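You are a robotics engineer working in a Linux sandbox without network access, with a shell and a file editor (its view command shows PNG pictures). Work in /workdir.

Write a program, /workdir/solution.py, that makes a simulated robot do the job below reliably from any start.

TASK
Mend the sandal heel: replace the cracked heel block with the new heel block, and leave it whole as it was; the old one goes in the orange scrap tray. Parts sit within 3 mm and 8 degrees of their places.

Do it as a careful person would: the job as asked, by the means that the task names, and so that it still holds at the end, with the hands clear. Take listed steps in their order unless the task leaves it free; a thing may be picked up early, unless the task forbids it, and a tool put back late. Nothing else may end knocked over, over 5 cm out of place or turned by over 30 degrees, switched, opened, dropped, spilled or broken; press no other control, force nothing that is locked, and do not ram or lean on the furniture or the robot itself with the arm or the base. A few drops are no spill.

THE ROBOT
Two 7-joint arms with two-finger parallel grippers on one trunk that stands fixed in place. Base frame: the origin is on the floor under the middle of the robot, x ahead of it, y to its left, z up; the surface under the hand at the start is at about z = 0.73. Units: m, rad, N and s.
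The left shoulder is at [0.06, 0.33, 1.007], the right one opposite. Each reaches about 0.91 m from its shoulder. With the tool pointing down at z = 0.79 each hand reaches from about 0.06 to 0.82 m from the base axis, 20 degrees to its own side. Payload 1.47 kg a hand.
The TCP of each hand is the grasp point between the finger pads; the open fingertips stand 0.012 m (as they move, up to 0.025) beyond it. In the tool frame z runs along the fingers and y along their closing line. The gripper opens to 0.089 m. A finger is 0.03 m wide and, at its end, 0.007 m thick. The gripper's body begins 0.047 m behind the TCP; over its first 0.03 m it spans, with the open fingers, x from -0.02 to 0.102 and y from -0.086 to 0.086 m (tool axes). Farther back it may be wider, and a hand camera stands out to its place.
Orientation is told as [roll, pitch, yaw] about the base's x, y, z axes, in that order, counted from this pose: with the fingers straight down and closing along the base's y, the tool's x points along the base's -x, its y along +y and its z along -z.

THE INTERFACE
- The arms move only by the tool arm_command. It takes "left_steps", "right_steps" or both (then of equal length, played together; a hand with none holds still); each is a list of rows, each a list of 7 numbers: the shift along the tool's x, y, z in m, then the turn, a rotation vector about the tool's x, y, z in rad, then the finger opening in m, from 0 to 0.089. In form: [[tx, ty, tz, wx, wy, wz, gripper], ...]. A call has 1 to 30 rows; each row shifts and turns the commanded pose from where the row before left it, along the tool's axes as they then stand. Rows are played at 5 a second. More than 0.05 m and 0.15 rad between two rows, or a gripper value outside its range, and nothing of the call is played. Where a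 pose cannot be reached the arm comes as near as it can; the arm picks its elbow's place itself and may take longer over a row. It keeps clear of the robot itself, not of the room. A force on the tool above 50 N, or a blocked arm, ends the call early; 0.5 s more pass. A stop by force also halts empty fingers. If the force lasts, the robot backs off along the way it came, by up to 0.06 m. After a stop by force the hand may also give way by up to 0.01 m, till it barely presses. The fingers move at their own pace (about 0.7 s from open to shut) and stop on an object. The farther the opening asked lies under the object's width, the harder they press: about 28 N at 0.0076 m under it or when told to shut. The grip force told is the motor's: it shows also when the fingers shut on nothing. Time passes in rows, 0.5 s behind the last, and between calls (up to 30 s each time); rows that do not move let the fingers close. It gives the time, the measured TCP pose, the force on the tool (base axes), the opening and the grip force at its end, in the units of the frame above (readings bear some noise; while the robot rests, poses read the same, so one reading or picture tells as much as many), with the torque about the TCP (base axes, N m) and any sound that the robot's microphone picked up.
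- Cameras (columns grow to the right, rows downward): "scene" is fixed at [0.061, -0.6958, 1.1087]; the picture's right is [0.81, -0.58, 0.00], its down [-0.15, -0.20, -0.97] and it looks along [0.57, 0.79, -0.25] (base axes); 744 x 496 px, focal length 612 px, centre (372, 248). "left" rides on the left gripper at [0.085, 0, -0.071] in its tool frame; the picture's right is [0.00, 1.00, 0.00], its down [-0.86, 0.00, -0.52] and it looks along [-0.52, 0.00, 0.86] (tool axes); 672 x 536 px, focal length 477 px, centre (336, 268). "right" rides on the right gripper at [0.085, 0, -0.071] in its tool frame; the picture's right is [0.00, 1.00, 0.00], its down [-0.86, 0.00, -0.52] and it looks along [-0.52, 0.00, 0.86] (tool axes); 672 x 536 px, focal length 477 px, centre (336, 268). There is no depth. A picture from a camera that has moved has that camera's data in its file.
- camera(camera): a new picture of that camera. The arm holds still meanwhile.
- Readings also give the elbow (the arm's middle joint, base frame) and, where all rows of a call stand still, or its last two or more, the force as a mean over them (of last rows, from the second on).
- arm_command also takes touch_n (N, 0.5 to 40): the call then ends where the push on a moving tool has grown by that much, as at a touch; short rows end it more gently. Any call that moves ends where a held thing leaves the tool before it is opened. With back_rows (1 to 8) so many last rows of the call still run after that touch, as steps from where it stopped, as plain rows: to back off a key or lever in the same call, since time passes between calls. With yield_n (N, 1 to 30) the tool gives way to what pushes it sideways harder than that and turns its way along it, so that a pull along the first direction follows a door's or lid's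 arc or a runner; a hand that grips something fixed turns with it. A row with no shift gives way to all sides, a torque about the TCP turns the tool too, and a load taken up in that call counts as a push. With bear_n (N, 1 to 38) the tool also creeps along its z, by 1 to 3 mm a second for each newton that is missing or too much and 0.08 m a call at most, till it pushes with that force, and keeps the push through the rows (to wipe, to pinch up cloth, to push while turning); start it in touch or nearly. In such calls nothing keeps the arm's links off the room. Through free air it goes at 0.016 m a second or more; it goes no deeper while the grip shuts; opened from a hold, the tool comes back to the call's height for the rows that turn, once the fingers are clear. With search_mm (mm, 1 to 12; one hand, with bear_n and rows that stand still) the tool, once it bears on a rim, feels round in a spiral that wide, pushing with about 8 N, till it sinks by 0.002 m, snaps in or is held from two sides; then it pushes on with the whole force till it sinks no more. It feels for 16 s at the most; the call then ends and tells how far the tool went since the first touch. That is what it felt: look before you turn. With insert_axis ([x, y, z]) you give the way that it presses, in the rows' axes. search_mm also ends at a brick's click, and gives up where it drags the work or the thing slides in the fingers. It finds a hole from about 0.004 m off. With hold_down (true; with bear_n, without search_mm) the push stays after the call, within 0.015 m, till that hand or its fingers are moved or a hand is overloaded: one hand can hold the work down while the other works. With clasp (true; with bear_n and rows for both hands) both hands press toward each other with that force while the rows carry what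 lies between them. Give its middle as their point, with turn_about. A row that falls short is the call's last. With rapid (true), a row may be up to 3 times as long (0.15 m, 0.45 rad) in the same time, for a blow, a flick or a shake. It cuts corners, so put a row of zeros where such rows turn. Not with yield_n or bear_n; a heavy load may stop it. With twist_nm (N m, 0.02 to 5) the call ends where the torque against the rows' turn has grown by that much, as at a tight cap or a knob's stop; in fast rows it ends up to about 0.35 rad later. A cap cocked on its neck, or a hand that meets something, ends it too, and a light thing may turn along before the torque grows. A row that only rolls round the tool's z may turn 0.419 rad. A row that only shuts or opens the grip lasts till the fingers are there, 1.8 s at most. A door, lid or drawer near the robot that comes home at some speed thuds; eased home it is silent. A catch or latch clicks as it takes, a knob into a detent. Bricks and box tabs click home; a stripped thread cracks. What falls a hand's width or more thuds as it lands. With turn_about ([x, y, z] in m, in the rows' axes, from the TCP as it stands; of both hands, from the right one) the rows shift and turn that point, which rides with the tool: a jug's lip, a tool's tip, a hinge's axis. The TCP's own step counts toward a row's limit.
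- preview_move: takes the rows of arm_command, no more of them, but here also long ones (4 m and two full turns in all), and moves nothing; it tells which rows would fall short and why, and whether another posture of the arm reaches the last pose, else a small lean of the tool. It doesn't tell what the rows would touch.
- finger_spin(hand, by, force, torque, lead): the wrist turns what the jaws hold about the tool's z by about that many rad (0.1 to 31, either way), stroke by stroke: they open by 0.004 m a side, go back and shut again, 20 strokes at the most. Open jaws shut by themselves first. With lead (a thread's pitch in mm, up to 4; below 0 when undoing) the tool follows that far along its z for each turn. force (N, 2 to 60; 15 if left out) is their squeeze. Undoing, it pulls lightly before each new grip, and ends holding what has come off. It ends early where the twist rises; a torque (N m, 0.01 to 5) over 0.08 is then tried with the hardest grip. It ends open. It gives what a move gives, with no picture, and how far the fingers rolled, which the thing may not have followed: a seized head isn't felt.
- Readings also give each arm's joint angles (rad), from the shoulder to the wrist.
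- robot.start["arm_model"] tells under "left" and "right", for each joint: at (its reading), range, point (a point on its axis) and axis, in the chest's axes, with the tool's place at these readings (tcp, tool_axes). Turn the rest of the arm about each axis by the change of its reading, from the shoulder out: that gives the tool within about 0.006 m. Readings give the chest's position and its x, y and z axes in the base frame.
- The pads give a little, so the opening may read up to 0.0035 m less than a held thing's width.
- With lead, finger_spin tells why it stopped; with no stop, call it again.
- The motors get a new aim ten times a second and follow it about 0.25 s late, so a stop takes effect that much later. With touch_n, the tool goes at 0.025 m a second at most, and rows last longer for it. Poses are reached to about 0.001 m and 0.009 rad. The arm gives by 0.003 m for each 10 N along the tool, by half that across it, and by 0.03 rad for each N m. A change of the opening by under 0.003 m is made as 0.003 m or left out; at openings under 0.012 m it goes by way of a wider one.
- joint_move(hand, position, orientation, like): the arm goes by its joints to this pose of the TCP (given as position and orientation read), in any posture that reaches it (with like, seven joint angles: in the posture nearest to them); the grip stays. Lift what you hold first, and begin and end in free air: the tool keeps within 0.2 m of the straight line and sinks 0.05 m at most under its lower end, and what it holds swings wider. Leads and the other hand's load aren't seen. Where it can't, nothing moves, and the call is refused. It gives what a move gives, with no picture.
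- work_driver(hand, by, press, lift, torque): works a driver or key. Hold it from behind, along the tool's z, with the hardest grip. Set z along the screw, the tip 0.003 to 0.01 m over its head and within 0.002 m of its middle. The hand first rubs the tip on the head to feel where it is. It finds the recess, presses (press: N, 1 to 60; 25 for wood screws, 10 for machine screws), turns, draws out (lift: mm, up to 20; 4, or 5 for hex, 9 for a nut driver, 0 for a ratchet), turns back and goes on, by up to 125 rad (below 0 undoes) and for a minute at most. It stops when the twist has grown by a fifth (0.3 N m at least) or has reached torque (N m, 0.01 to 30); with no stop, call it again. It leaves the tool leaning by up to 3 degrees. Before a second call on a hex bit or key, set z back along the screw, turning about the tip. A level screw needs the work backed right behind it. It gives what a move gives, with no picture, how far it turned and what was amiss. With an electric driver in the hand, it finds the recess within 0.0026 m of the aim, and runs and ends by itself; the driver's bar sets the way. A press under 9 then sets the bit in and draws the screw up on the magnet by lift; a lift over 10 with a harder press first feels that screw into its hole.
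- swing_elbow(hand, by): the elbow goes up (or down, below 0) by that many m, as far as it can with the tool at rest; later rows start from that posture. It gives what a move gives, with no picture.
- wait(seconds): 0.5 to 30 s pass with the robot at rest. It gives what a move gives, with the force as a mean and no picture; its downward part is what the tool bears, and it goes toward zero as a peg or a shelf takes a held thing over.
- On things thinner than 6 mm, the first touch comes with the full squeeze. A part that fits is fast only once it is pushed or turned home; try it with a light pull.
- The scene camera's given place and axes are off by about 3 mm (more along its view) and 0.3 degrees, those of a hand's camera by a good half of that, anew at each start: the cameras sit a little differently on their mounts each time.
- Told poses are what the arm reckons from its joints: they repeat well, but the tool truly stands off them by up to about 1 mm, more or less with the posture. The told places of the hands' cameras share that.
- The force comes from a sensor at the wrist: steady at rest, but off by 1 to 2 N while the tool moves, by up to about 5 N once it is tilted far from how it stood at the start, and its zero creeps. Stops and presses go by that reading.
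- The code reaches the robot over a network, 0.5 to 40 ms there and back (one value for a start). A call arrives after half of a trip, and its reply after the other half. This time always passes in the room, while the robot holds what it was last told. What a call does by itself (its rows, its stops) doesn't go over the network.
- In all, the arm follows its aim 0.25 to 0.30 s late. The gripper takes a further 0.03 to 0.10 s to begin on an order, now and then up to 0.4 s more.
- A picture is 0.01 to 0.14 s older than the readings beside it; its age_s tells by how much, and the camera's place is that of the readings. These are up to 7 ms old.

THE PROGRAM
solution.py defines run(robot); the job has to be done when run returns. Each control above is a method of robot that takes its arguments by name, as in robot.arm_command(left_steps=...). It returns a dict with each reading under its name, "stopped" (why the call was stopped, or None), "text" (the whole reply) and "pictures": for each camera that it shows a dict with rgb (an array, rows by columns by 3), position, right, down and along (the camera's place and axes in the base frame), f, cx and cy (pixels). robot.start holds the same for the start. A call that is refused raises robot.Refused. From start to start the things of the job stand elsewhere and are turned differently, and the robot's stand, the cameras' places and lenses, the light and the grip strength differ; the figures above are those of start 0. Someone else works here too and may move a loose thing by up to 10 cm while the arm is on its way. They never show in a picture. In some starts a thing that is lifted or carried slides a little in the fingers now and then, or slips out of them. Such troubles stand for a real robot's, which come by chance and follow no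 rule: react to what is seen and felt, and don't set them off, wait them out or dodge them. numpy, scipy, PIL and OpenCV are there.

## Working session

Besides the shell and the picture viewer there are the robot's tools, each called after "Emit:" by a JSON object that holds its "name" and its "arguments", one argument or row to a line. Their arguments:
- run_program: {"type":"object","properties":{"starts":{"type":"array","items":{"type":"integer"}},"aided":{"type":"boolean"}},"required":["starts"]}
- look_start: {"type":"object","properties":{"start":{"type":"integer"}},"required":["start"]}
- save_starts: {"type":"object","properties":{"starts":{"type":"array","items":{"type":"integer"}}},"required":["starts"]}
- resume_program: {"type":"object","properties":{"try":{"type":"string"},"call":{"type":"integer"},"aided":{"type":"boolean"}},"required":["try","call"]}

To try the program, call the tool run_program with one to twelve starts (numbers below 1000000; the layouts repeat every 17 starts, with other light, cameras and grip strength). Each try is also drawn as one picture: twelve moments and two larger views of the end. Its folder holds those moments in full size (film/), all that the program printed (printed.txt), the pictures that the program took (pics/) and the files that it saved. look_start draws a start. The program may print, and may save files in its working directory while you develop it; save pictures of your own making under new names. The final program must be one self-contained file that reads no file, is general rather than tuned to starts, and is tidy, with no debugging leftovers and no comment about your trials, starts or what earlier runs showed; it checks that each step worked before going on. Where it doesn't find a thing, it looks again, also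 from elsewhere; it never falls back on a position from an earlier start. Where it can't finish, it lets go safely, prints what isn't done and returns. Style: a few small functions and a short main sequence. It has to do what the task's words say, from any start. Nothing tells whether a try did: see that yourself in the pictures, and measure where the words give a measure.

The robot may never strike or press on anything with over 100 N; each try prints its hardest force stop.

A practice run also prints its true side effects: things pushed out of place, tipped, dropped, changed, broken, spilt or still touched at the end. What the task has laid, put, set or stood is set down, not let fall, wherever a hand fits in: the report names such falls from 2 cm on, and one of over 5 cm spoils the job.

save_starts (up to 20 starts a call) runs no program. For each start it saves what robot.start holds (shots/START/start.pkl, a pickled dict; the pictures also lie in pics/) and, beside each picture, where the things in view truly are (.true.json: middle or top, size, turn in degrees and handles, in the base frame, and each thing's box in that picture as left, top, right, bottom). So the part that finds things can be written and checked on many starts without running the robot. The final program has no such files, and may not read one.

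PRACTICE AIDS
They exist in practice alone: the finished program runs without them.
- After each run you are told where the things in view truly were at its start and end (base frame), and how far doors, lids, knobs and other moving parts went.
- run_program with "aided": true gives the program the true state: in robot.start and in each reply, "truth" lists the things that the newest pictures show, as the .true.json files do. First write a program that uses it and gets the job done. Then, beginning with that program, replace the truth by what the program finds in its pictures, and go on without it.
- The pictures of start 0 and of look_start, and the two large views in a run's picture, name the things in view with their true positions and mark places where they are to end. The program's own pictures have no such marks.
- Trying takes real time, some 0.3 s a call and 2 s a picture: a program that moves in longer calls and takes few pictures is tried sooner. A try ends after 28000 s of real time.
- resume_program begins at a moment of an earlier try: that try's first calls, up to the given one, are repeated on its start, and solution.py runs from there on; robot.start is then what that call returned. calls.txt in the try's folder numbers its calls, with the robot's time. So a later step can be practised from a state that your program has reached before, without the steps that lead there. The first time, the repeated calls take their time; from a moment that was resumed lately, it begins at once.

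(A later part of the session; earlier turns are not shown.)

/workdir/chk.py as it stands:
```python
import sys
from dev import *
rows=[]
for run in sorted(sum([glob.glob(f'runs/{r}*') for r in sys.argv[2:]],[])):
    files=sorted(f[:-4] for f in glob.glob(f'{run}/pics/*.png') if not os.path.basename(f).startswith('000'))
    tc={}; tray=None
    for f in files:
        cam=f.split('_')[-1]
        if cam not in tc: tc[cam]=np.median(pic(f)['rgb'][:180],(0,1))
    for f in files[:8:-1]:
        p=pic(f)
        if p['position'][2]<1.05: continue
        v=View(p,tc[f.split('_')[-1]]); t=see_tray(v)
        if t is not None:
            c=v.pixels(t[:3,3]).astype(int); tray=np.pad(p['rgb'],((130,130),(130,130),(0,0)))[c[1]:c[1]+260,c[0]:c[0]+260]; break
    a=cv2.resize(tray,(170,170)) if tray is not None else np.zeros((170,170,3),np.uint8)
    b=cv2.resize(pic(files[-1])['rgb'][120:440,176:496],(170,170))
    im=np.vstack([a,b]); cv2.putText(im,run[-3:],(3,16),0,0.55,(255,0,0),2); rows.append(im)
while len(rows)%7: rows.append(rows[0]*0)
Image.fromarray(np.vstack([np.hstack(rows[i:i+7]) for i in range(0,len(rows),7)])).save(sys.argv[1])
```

Emit:
{"name": "run_program", "arguments": {
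  "starts": [226,227,228,229,230,4817,31590,77213,250004,613377,804141,999001]
}}

```text
start 226: the program ran to its end; ended at 396 s after 267 calls; force stops 0; side effects: none; picture: runs/035_start226/film.png
truly, at the start (base frame, m): new heel block middle [0.712, 0.158, 0.743], turned 101.0 degrees; heel trim middle [0.61, 0.132, 0.848], turned -90.0 degrees; heel lift middle [0.61, 0.132, 0.856], turned -90.0 degrees; heel tip middle [0.61, 0.132, 0.865], turned -90.0 degrees; cracked heel block middle [0.61, 0.132, 0.831], turned -90.0 degrees; orange scrap tray top [0.57, -0.195, 0.734], turned -90.0 degrees; letter i slug middle [0.53, 0.355, 0.742], turned -90.0 degrees; lasted sandal middle [0.61, 0.042, 0.804], turned -90.0 degrees; figure seven slug middle [0.53, 0.405, 0.742], turned -90.0 degrees; letter l slug middle [0.59, 0.355, 0.742], turned -90.0 degrees; letter r slug middle [0.59, 0.405, 0.742], turned -90.0 degrees; scrap tray middle [0.57, -0.195, 0.745], turned -90.0 degrees; heeling cradle middle [0.61, 0.045, 0.777], turned -90.0 degrees; thumb nut middle [0.655, 0.35, 0.738], turned 180.0 degrees; thumb nut middle [0.655, 0.41, 0.738], turned 180.0 degrees
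truly, at the end (base frame, m): new heel block middle [0.611, 0.132, 0.831], turned -90.0 degrees; heel trim middle [0.611, 0.133, 0.848], turned -90.0 degrees; heel lift middle [0.61, 0.133, 0.856], turned -90.0 degrees; heel tip middle [0.61, 0.133, 0.865], turned -89.0 degrees; cracked heel block middle [0.568, -0.198, 0.747], turned 0.0 degrees; figure seven slug middle [0.53, 0.405, 0.742], turned -90.0 degrees; letter i slug middle [0.53, 0.355, 0.742], turned -90.0 degrees; keeper plate middle [0.525, 0.547, 0.734], turned -90.0 degrees; letter r slug middle [0.59, 0.405, 0.742], turned -90.0 degrees; letter l slug middle [0.59, 0.355, 0.742], turned -90.0 degrees; thumb nut middle [0.655, 0.41, 0.738], turned 180.0 degrees; type holder middle [0.671, 0.547, 0.753], turned -90.0 degrees; thumb nut middle [0.655, 0.35, 0.738], turned 180.0 degrees; scrap tray middle [0.57, -0.195, 0.745], turned -90.0 degrees

start 227: the program ran to its end; ended at 417 s after 283 calls; force stops 0; side effects: none; picture: runs/035_start227/film.png
truly, at the start (base frame, m): new heel block middle [0.603, 0.241, 0.743], turned -50.0 degrees; heel trim middle [0.61, 0.132, 0.848], turned -90.0 degrees; heel lift middle [0.61, 0.132, 0.856], turned -90.0 degrees; heel tip middle [0.61, 0.132, 0.865], turned -90.0 degrees; cracked heel block middle [0.61, 0.132, 0.831], turned -90.0 degrees; orange scrap tray top [0.57, -0.195, 0.734], turned -90.0 degrees; lasted sandal middle [0.61, 0.042, 0.804], turned -90.0 degrees; letter i slug middle [0.53, 0.355, 0.742], turned -90.0 degrees; figure seven slug middle [0.53, 0.405, 0.742], turned -90.0 degrees; letter l slug middle [0.59, 0.355, 0.742], turned -90.0 degrees; scrap tray middle [0.57, -0.195, 0.745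], turned -90.0 degrees; heeling cradle middle [0.61, 0.045, 0.777], turned -90.0 degrees; letter r slug middle [0.59, 0.405, 0.742], turned -90.0 degrees; thumb nut middle [0.655, 0.35, 0.738], turned 180.0 degrees
truly, at the end (base frame, m): new heel block middle [0.61, 0.133, 0.831], turned -90.0 degrees; heel trim middle [0.611, 0.132, 0.848], turned -90.0 degrees; heel lift middle [0.61, 0.132, 0.856], turned -90.0 degrees; heel tip middle [0.61, 0.133, 0.865], turned -89.0 degrees; cracked heel block middle [0.569, -0.196, 0.747], turned -180.0 degrees; figure seven slug middle [0.53, 0.405, 0.742], turned -90.0 degrees; letter i slug middle [0.53, 0.355, 0.742], turned -90.0 degrees; keeper plate middle [0.525, 0.547, 0.734], turned -90.0 degrees; letter r slug middle [0.59, 0.405, 0.742], turned -90.0 degrees; letter l slug middle [0.59, 0.355, 0.742], turned -90.0 degrees; thumb nut middle [0.655, 0.41, 0.738], turned 180.0 degrees; type holder middle [0.671, 0.547, 0.753], turned -90.0 degrees; thumb nut middle [0.655, 0.35, 0.738], turned 180.0 degrees; scrap tray middle [0.57, -0.195, 0.745], turned -90.0 degrees
Looking for the old block again: it slipped out of the fingers.
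Looking for the new block again: it slipped out of the fingers.
Looking for the tip again: the fingers are empty.

start 228: the program ran to its end; ended at 402 s after 280 calls; force stops 0; side effects: none; picture: runs/035_start228/film.png
truly, at the start (base frame, m): new heel block middle [0.587, 0.244, 0.743], turned 75.0 degrees; heel trim middle [0.61, 0.133, 0.848], turned -90.0 degrees; heel lift middle [0.61, 0.133, 0.856], turned -90.0 degrees; heel tip middle [0.61, 0.133, 0.865], turned -90.0 degrees; cracked heel block middle [0.61, 0.132, 0.831], turned -90.0 degrees; orange scrap tray top [0.57, -0.195, 0.734], turned -90.0 degrees; lasted sandal middle [0.61, 0.042, 0.804], turned -90.0 degrees; scrap tray middle [0.57, -0.195, 0.745], turned -90.0 degrees
truly, at the end (base frame, m): new heel block middle [0.611, 0.133, 0.831], turned -90.0 degrees; heel trim middle [0.611, 0.133, 0.848], turned -90.0 degrees; heel lift middle [0.61, 0.133, 0.856], turned -90.0 degrees; heel tip middle [0.61, 0.133, 0.865], turned -89.0 degrees; cracked heel block middle [0.562, -0.19, 0.747], turned 0.0 degrees; figure seven slug middle [0.53, 0.405, 0.742], turned -90.0 degrees; letter i slug middle [0.53, 0.355, 0.742], turned -90.0 degrees; keeper plate middle [0.525, 0.547, 0.734], turned -90.0 degrees; letter r slug middle [0.59, 0.405, 0.742], turned -90.0 degrees; letter l slug middle [0.59, 0.355, 0.742], turned -90.0 degrees; thumb nut middle [0.655, 0.41, 0.738], turned -180.0 degrees; type holder middle [0.671, 0.547, 0.753], turned -90.0 degrees; thumb nut middle [0.655, 0.35, 0.738], turned -180.0 degrees; scrap tray middle [0.57, -0.195, 0.745], turned -90.0 degrees

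start 229: the program ran to its end; ended at 370 s after 258 calls; force stops 0; side effects: none; picture: runs/035_start229/film.png
truly, at the start (base frame, m): new heel block middle [0.461, 0.21, 0.743], turned 139.0 degrees; heel trim middle [0.61, 0.133, 0.848], turned -90.0 degrees; heel lift middle [0.61, 0.133, 0.856], turned -90.0 degrees; heel tip middle [0.61, 0.133, 0.865], turned -90.0 degrees; cracked heel block middle [0.61, 0.132, 0.831], turned -90.0 degrees; orange scrap tray top [0.57, -0.195, 0.734], turned -90.0 degrees; lasted sandal middle [0.61, 0.042, 0.804], turned -90.0 degrees; scrap tray middle [0.57, -0.195, 0.745], turned -90.0 degrees
truly, at the end (base frame, m): new heel block middle [0.61, 0.133, 0.831], turned -90.0 degrees; heel trim middle [0.61, 0.133, 0.848], turned -90.0 degrees; heel lift middle [0.61, 0.133, 0.856], turned -90.0 degrees; heel tip middle [0.61, 0.133, 0.865], turned -89.0 degrees; cracked heel block middle [0.568, -0.193, 0.747], turned 0.0 degrees; figure seven slug middle [0.53, 0.405, 0.742], turned -90.0 degrees; letter i slug middle [0.53, 0.355, 0.742], turned -90.0 degrees; keeper plate middle [0.525, 0.547, 0.734], turned -90.0 degrees; letter r slug middle [0.59, 0.405, 0.742], turned -90.0 degrees; letter l slug middle [0.59, 0.355, 0.742], turned -90.0 degrees; thumb nut middle [0.655, 0.41, 0.738], turned -180.0 degrees; type holder middle [0.671, 0.547, 0.753], turned -90.0 degrees; thumb nut middle [0.655, 0.35, 0.738], turned -180.0 degrees; scrap tray middle [0.57, -0.195, 0.745], turned -90.0 degrees

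start 230: the program ran to its end; ended at 369 s after 248 calls; force stops 0; side effects: none; picture: runs/035_start230/film.png
truly, at the start (base frame, m): new heel block middle [0.687, 0.283, 0.743], turned -101.0 degrees; heel trim middle [0.71, 0.183, 0.848], turned -90.0 degrees; heel lift middle [0.71, 0.183, 0.856], turned -90.0 degrees; heel tip middle [0.71, 0.183, 0.865], turned -90.0 degrees; cracked heel block middle [0.71, 0.182, 0.831], turned -90.0 degrees; orange scrap tray top [0.67, -0.145, 0.734], turned -90.0 degrees; lasted sandal middle [0.71, 0.092, 0.804], turned -90.0 degrees; scrap tray middle [0.67, -0.145, 0.745], turned -90.0 degrees; heeling cradle middle [0.71, 0.095, 0.777], turned -90.0 degrees; letter i slug middle [0.63, 0.405, 0.742], turned -90.0 degrees
truly, at the end (base frame, m): new heel block middle [0.711, 0.183, 0.831], turned -90.0 degrees; heel trim middle [0.71, 0.183, 0.848], turned -90.0 degrees; heel lift middle [0.71, 0.183, 0.856], turned -90.0 degrees; heel tip middle [0.71, 0.183, 0.865], turned -89.0 degrees; cracked heel block middle [0.662, -0.147, 0.747], turned 0.0 degrees; letter i slug middle [0.63, 0.405, 0.742], turned -90.0 degrees; figure seven slug middle [0.63, 0.455, 0.742], turned -90.0 degrees; letter l slug middle [0.69, 0.405, 0.742], turned -90.0 degrees; letter r slug middle [0.69, 0.455, 0.742], turned -90.0 degrees; keeper plate middle [0.625, 0.597, 0.734], turned -90.0 degrees; thumb nut middle [0.755, 0.4, 0.738], turned -180.0 degrees; thumb nut middle [0.755, 0.46, 0.738], turned -180.0 degrees

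start 4817: the program ran to its end; ended at 425 s after 282 calls; force stops 0; side effects: none; picture: runs/035_start4817/film.png
truly, at the start (base frame, m): new heel block middle [0.603, 0.241, 0.743], turned -50.0 degrees; heel trim middle [0.61, 0.133, 0.848], turned -90.0 degrees; heel lift middle [0.61, 0.133, 0.856], turned -90.0 degrees; heel tip middle [0.61, 0.133, 0.865], turned -90.0 degrees; cracked heel block middle [0.61, 0.132, 0.831], turned -90.0 degrees; orange scrap tray top [0.57, -0.195, 0.734], turned -90.0 degrees; lasted sandal middle [0.61, 0.042, 0.804], turned -90.0 degrees; scrap tray middle [0.57, -0.195, 0.745], turned -90.0 degrees; heeling cradle middle [0.61, 0.045, 0.777], turned -90.0 degrees; letter a slug middle [0.53, 0.69, 0.742], turned -90.0 degrees; letter p slug middle [0.53, 0.74, 0.742], turned -90.0 degrees; keeper plate middle [0.525, 0.547, 0.734], turned -90.0 degrees; letter a slug middle [0.59, 0.69, 0.742], turned -90.0 degrees; figure three slug middle [0.59, 0.74, 0.742], turned -90.0 degrees
truly, at the end (base frame, m): new heel block middle [0.61, 0.133, 0.831], turned -90.0 degrees; heel trim middle [0.61, 0.133, 0.848], turned -90.0 degrees; heel lift middle [0.611, 0.133, 0.856], turned -90.0 degrees; heel tip middle [0.61, 0.133, 0.865], turned -89.0 degrees; cracked heel block middle [0.567, -0.198, 0.747], turned 0.0 degrees; figure seven slug middle [0.53, 0.405, 0.742], turned -90.0 degrees; letter i slug middle [0.53, 0.355, 0.742], turned -90.0 degrees; keeper plate middle [0.525, 0.547, 0.734], turned -90.0 degrees; letter r slug middle [0.59, 0.405, 0.742], turned -90.0 degrees; letter l slug middle [0.59, 0.355, 0.742], turned -90.0 degrees; thumb nut middle [0.655, 0.41, 0.738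], turned -180.0 degrees; type holder middle [0.671, 0.547, 0.753], turned -90.0 degrees; thumb nut middle [0.655, 0.35, 0.738], turned -180.0 degrees; scrap tray middle [0.57, -0.195, 0.745], turned -90.0 degrees
Looking for the new block again: it slipped out of the fingers.
Looking for the new block again: it no longer lies where it was.

start 31590: the program ran to its end; ended at 374 s after 258 calls; force stops 0; side effects: none; picture: runs/035_start31590/film.png
truly, at the start (base frame, m): new heel block middle [0.532, 0.118, 0.743], turned -65.0 degrees; heel trim middle [0.66, 0.182, 0.848], turned -90.0 degrees; heel lift middle [0.66, 0.182, 0.856], turned -90.0 degrees; heel tip middle [0.66, 0.182, 0.865], turned -90.0 degrees; cracked heel block middle [0.66, 0.182, 0.831], turned -90.0 degrees; orange scrap tray top [0.62, -0.145, 0.734], turned -90.0 degrees; letter i slug middle [0.58, 0.405, 0.742], turned -90.0 degrees
truly, at the end (base frame, m): new heel block middle [0.66, 0.182, 0.831], turned -90.0 degrees; heel trim middle [0.66, 0.182, 0.848], turned -90.0 degrees; heel lift middle [0.66, 0.182, 0.856], turned -90.0 degrees; heel tip middle [0.66, 0.183, 0.865], turned -89.0 degrees; cracked heel block middle [0.615, -0.147, 0.747], turned 0.0 degrees; letter i slug middle [0.58, 0.405, 0.742], turned -90.0 degrees; figure seven slug middle [0.58, 0.455, 0.742], turned -90.0 degrees; letter l slug middle [0.64, 0.405, 0.742], turned -90.0 degrees; letter r slug middle [0.64, 0.455, 0.742], turned -90.0 degrees; keeper plate middle [0.575, 0.597, 0.734], turned -90.0 degrees; thumb nut middle [0.705, 0.4, 0.738], turned 180.0 degrees; thumb nut middle [0.705, 0.46, 0.738], turned 180.0 degrees; type holder middle [0.721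, 0.597, 0.753], turned -90.0 degrees; scrap tray middle [0.62, -0.145, 0.745], turned -90.0 degrees

start 77213: the program ran to its end; ended at 376 s after 257 calls; force stops 0; side effects: none; picture: runs/035_start77213/film.png
truly, at the start (base frame, m): new heel block middle [0.65, 0.316, 0.743], turned -62.0 degrees; heel trim middle [0.71, 0.183, 0.848], turned -90.0 degrees; heel lift middle [0.71, 0.183, 0.856], turned -90.0 degrees; heel tip middle [0.71, 0.183, 0.865], turned -90.0 degrees; cracked heel block middle [0.71, 0.182, 0.831], turned -90.0 degrees; orange scrap tray top [0.67, -0.145, 0.734], turned -90.0 degrees
truly, at the end (base frame, m): new heel block middle [0.71, 0.183, 0.831], turned -90.0 degrees; heel trim middle [0.71, 0.183, 0.848], turned -90.0 degrees; heel lift middle [0.71, 0.183, 0.856], turned -90.0 degrees; heel tip middle [0.71, 0.183, 0.865], turned -89.0 degrees; cracked heel block middle [0.669, -0.145, 0.747], turned 0.0 degrees; letter i slug middle [0.63, 0.405, 0.742], turned -90.0 degrees; figure seven slug middle [0.63, 0.455, 0.742], turned -90.0 degrees; letter l slug middle [0.69, 0.405, 0.742], turned -90.0 degrees; letter r slug middle [0.69, 0.455, 0.742], turned -90.0 degrees; keeper plate middle [0.625, 0.597, 0.734], turned -90.0 degrees; thumb nut middle [0.755, 0.4, 0.738], turned -180.0 degrees; thumb nut middle [0.755, 0.46, 0.738], turned -180.0 degrees

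start 250004: the program ran to its end; ended at 374 s after 250 calls; force stops 0; side effects: none; picture: runs/035_start250004/film.png
truly, at the start (base frame, m): new heel block middle [0.537, 0.259, 0.743], turned 115.0 degrees; heel trim middle [0.61, 0.132, 0.848], turned -90.0 degrees; heel lift middle [0.61, 0.132, 0.856], turned -90.0 degrees; heel tip middle [0.61, 0.132, 0.865], turned -90.0 degrees; cracked heel block middle [0.61, 0.132, 0.831], turned -90.0 degrees; orange scrap tray top [0.57, -0.195, 0.734], turned -90.0 degrees; lasted sandal middle [0.61, 0.042, 0.804], turned -90.0 degrees; scrap tray middle [0.57, -0.195, 0.745], turned -90.0 degrees; heeling cradle middle [0.61, 0.045, 0.777], turned -90.0 degrees; letter i slug middle [0.53, 0.355, 0.742], turned -90.0 degrees; figure seven slug middle [0.53, 0.405, 0.742], turned -90.0 degrees; letter l slug middle [0.59, 0.355, 0.742], turned -90.0 degrees; letter r slug middle [0.59, 0.405, 0.742], turned -90.0 degrees; thumb nut middle [0.655, 0.35, 0.738], turned 180.0 degrees
truly, at the end (base frame, m): new heel block middle [0.611, 0.132, 0.831], turned -90.0 degrees; heel trim middle [0.611, 0.132, 0.848], turned -90.0 degrees; heel lift middle [0.611, 0.133, 0.856], turned -90.0 degrees; heel tip middle [0.61, 0.133, 0.865], turned -89.0 degrees; cracked heel block middle [0.567, -0.198, 0.747], turned 0.0 degrees; figure seven slug middle [0.53, 0.405, 0.742], turned -90.0 degrees; letter i slug middle [0.53, 0.355, 0.742], turned -90.0 degrees; keeper plate middle [0.525, 0.547, 0.734], turned -90.0 degrees; letter r slug middle [0.59, 0.405, 0.742], turned -90.0 degrees; letter l slug middle [0.59, 0.355, 0.742], turned -90.0 degrees; thumb nut middle [0.655, 0.41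, 0.738], turned 180.0 degrees; type holder middle [0.671, 0.547, 0.753], turned -90.0 degrees; thumb nut middle [0.655, 0.35, 0.738], turned 180.0 degrees; scrap tray middle [0.57, -0.195, 0.745], turned -90.0 degrees

start 613377: the program ran to its end; ended at 417 s after 288 calls; force stops 0; side effects: none; picture: runs/035_start613377/film.png
truly, at the start (base frame, m): new heel block middle [0.738, -0.175, 0.743], turned -158.0 degrees; heel trim middle [0.61, 0.082, 0.848], turned -90.0 degrees; heel lift middle [0.61, 0.082, 0.856], turned -90.0 degrees; heel tip middle [0.61, 0.082, 0.865], turned -90.0 degrees; cracked heel block middle [0.61, 0.082, 0.831], turned -90.0 degrees; orange scrap tray top [0.57, -0.245, 0.734], turned -90.0 degrees; letter i slug middle [0.53, 0.305, 0.742], turned -90.0 degrees; lasted sandal middle [0.61, -0.008, 0.804], turned -90.0 degrees; figure seven slug middle [0.53, 0.355, 0.742], turned -90.0 degrees; letter l slug middle [0.59, 0.305, 0.742], turned -90.0 degrees; letter r slug middle [0.59, 0.355, 0.742], turned -90.0 degrees; thumb nut middle [0.655, 0.3, 0.738], turned 180.0 degrees; heeling cradle middle [0.61, -0.005, 0.777], turned -90.0 degrees; thumb nut middle [0.655, 0.36, 0.738], turned 180.0 degrees; keeper plate middle [0.525, 0.497, 0.734], turned -90.0 degrees
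truly, at the end (base frame, m): new heel block middle [0.61, 0.083, 0.831], turned -91.0 degrees; heel trim middle [0.61, 0.083, 0.848], turned -90.0 degrees; heel lift middle [0.61, 0.083, 0.856], turned -90.0 degrees; heel tip middle [0.61, 0.083, 0.865], turned -89.0 degrees; cracked heel block middle [0.564, -0.247, 0.747], turned 0.0 degrees; orange scrap tray top [0.57, -0.245, 0.734], turned -90.0 degrees; figure seven slug middle [0.53, 0.355, 0.742], turned -90.0 degrees; keeper plate middle [0.525, 0.497, 0.734], turned -90.0 degrees; letter i slug middle [0.53, 0.305, 0.742], turned -90.0 degrees; letter r slug middle [0.59, 0.355, 0.742], turned -90.0 degrees; letter l slug middle [0.59, 0.305, 0.742], turned -90.0 degrees; type holder middle [0.671, 0.497, 0.753], turned -90.0 degrees; scrap tray middle [0.57, -0.245, 0.745], turned -90.0 degrees; letter a slug middle [0.53, 0.64, 0.742], turned -90.0 degrees; thumb nut middle [0.655, 0.36, 0.738], turned 180.0 degrees; thumb nut middle [0.655, 0.3, 0.738], turned 180.0 degrees
Looking for the new block again: it slipped out of the fingers.

start 804141: the program ran to its end; ended at 488 s after 321 calls; force stops 0; side effects: none; picture: runs/035_start804141/film.png
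truly, at the start (base frame, m): new heel block middle [0.587, 0.244, 0.743], turned 75.0 degrees; heel trim middle [0.61, 0.132, 0.848], turned -90.0 degrees; heel lift middle [0.61, 0.132, 0.856], turned -90.0 degrees; heel tip middle [0.61, 0.132, 0.865], turned -90.0 degrees; cracked heel block middle [0.61, 0.132, 0.831], turned -90.0 degrees; orange scrap tray top [0.57, -0.195, 0.734], turned -90.0 degrees; lasted sandal middle [0.61, 0.042, 0.804], turned -90.0 degrees; scrap tray middle [0.57, -0.195, 0.745], turned -90.0 degrees; letter i slug middle [0.53, 0.355, 0.742], turned -90.0 degrees; figure seven slug middle [0.53, 0.405, 0.742], turned -90.0 degrees; letter l slug middle [0.59, 0.355, 0.742], turned -90.0 degrees; heeling cradle middle [0.61, 0.045, 0.777], turned -90.0 degrees; letter r slug middle [0.59, 0.405, 0.742], turned -90.0 degrees
truly, at the end (base frame, m): new heel block middle [0.61, 0.133, 0.831], turned -90.0 degrees; heel trim middle [0.61, 0.133, 0.848], turned -90.0 degrees; heel lift middle [0.61, 0.133, 0.856], turned -90.0 degrees; heel tip middle [0.61, 0.133, 0.865], turned -88.0 degrees; cracked heel block middle [0.563, -0.193, 0.747], turned 0.0 degrees; figure seven slug middle [0.53, 0.405, 0.742], turned -90.0 degrees; letter i slug middle [0.53, 0.355, 0.742], turned -90.0 degrees; keeper plate middle [0.525, 0.547, 0.734], turned -90.0 degrees; letter r slug middle [0.59, 0.405, 0.742], turned -90.0 degrees; letter l slug middle [0.59, 0.355, 0.742], turned -90.0 degrees; thumb nut middle [0.655, 0.41, 0.738], turned 180.0 degrees; type holder middle [0.671, 0.547, 0.753], turned -90.0 degrees; thumb nut middle [0.655, 0.35, 0.738], turned 180.0 degrees; scrap tray middle [0.57, -0.195, 0.745], turned -90.0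 degrees
Looking for the new block again: it slipped out of the fingers.
Looking for the lift again: it slipped out of the fingers.

start 999001: the program ran to its end; ended at 365 s after 247 calls; force stops 0; side effects: none; picture: runs/035_start999001/film.png
truly, at the start (base frame, m): new heel block middle [0.486, 0.186, 0.743], turned 141.0 degrees; heel trim middle [0.66, 0.182, 0.848], turned -90.0 degrees; heel lift middle [0.66, 0.182, 0.856], turned -90.0 degrees; heel tip middle [0.66, 0.182, 0.865], turned -90.0 degrees; cracked heel block middle [0.66, 0.182, 0.831], turned -90.0 degrees; orange scrap tray top [0.62, -0.145, 0.734], turned -90.0 degrees; lasted sandal middle [0.66, 0.092, 0.804], turned -90.0 degrees; letter i slug middle [0.58, 0.405, 0.742], turned -90.0 degrees; scrap tray middle [0.62, -0.145, 0.745], turned -90.0 degrees; heeling cradle middle [0.66, 0.095, 0.777], turned -90.0 degrees; figure seven slug middle [0.58, 0.455, 0.742], turned -90.0 degrees; letter l slug middle [0.64, 0.405, 0.742], turned -90.0 degrees
truly, at the end (base frame, m): new heel block middle [0.661, 0.182, 0.831], turned -90.0 degrees; heel trim middle [0.66, 0.183, 0.848], turned -90.0 degrees; heel lift middle [0.66, 0.183, 0.856], turned -90.0 degrees; heel tip middle [0.66, 0.183, 0.865], turned -89.0 degrees; cracked heel block middle [0.615, -0.149, 0.747], turned 0.0 degrees; letter i slug middle [0.58, 0.405, 0.742], turned -90.0 degrees; figure seven slug middle [0.58, 0.455, 0.742], turned -90.0 degrees; letter l slug middle [0.64, 0.405, 0.742], turned -90.0 degrees; letter r slug middle [0.64, 0.455, 0.742], turned -90.0 degrees; keeper plate middle [0.575, 0.597, 0.734], turned -90.0 degrees; thumb nut middle [0.705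, 0.4, 0.738], turned 180.0 degrees; thumb nut middle [0.705, 0.46, 0.738], turned 180.0 degrees; type holder middle [0.721, 0.597, 0.753], turned -90.0 degrees; scrap tray middle [0.62, -0.145, 0.745], turned -90.0 degrees
```

```bash
cd /workdir && sed -i "s/run\[-3:\]/run.split('start')[1]/; s/len(rows)%7/len(rows)%8/; s/i:i+7/i:i+8/; s/len(rows),7/len(rows),8/" chk.py && ulimit -v 3000000 && timeout 550 python3 chk.py o_chk35.png 034 035; grep . runs/03[45]_*/printed.txt; echo; echo slips: $(cat runs/03[45]_*/printed.txt | grep -c slipped) in $(grep -l slipped runs/03[45]_*/printed.txt | wc -l) tries; cmp solution.py runs/035_start226/solution.py && echo same file; grep -n -i "log(\|open(\|truth\|trial\|debug\|print(" solution.py
```

```text
runs/034_start215/printed.txt:Looking for the old block again: it slipped out of the fingers.
runs/034_start215/printed.txt:Looking for the new block again: it slipped out of the fingers.
runs/034_start216/printed.txt:Looking for the new block again: the fingers are empty.
runs/034_start216/printed.txt:Looking for the new block again: it slipped out of the fingers.
runs/034_start216/printed.txt:Looking for the new block again: it slipped out of the fingers.
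runs/034_start217/printed.txt:Looking for the trim again: the fingers are empty.
runs/034_start220/printed.txt:Looking for the tip again: the fingers met something on their way round it.
runs/034_start225/printed.txt:Looking for the old block again: it slipped out of the fingers.
runs/035_start227/printed.txt:Looking for the old block again: it slipped out of the fingers.
runs/035_start227/printed.txt:Looking for the new block again: it slipped out of the fingers.
runs/035_start227/printed.txt:Looking for the tip again: the fingers are empty.
runs/035_start4817/printed.txt:Looking for the new block again: it slipped out of the fingers.
runs/035_start4817/printed.txt:Looking for the new block again: it no longer lies where it was.
runs/035_start613377/printed.txt:Looking for the new block again: it slipped out of the fingers.
runs/035_start804141/printed.txt:Looking for the new block again: it slipped out of the fingers.
runs/035_start804141/printed.txt:Looking for the lift again: it slipped out of the fingers.

slips: 11 in 7 tries
same file
188:        tone = np.log(cv2.GaussianBlur(self.rgb, (0, 0), 0.8) + 25)
209:        return np.log((rgb + 10) / (self.table_colour + 10))
574:def footprint(frame, x_from, x_to, half_y):
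675:        known = self.bare | footprint(self.seat, -0.06, 0.23, 0.07) | around(self.tray, 0.1)
683:            heights = np.maximum(heights, height * footprint(*box))
1057:            print(f"Looking for the {kind} again: {trouble}.")
1105:        print(f"Stopped: {trouble}. Not done: {', '.join(undone)}.")
```

View /workdir/o_chk35.png

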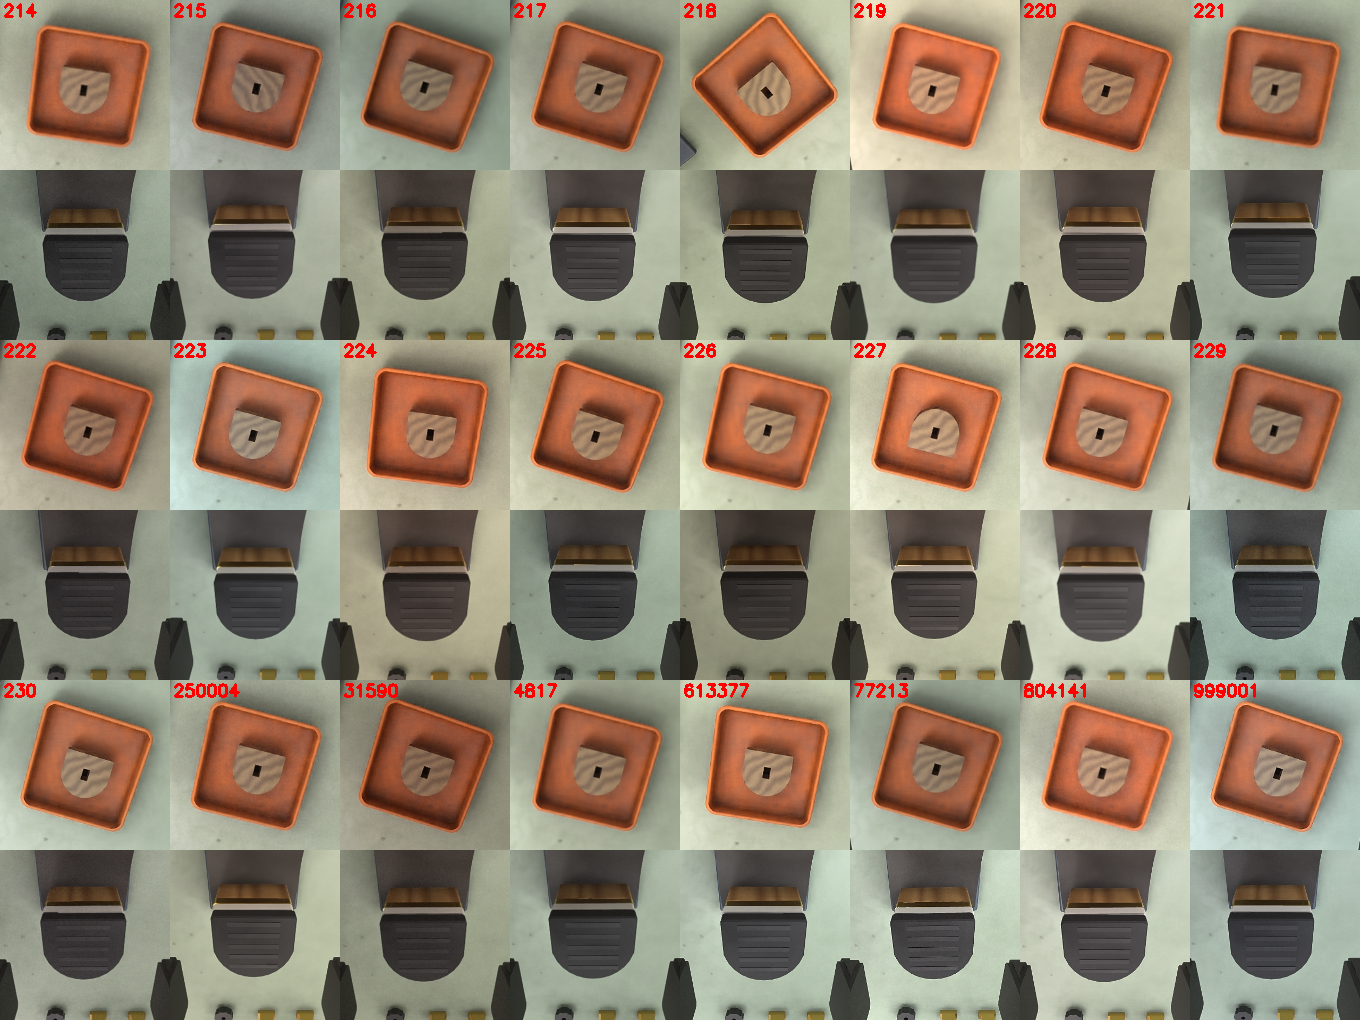

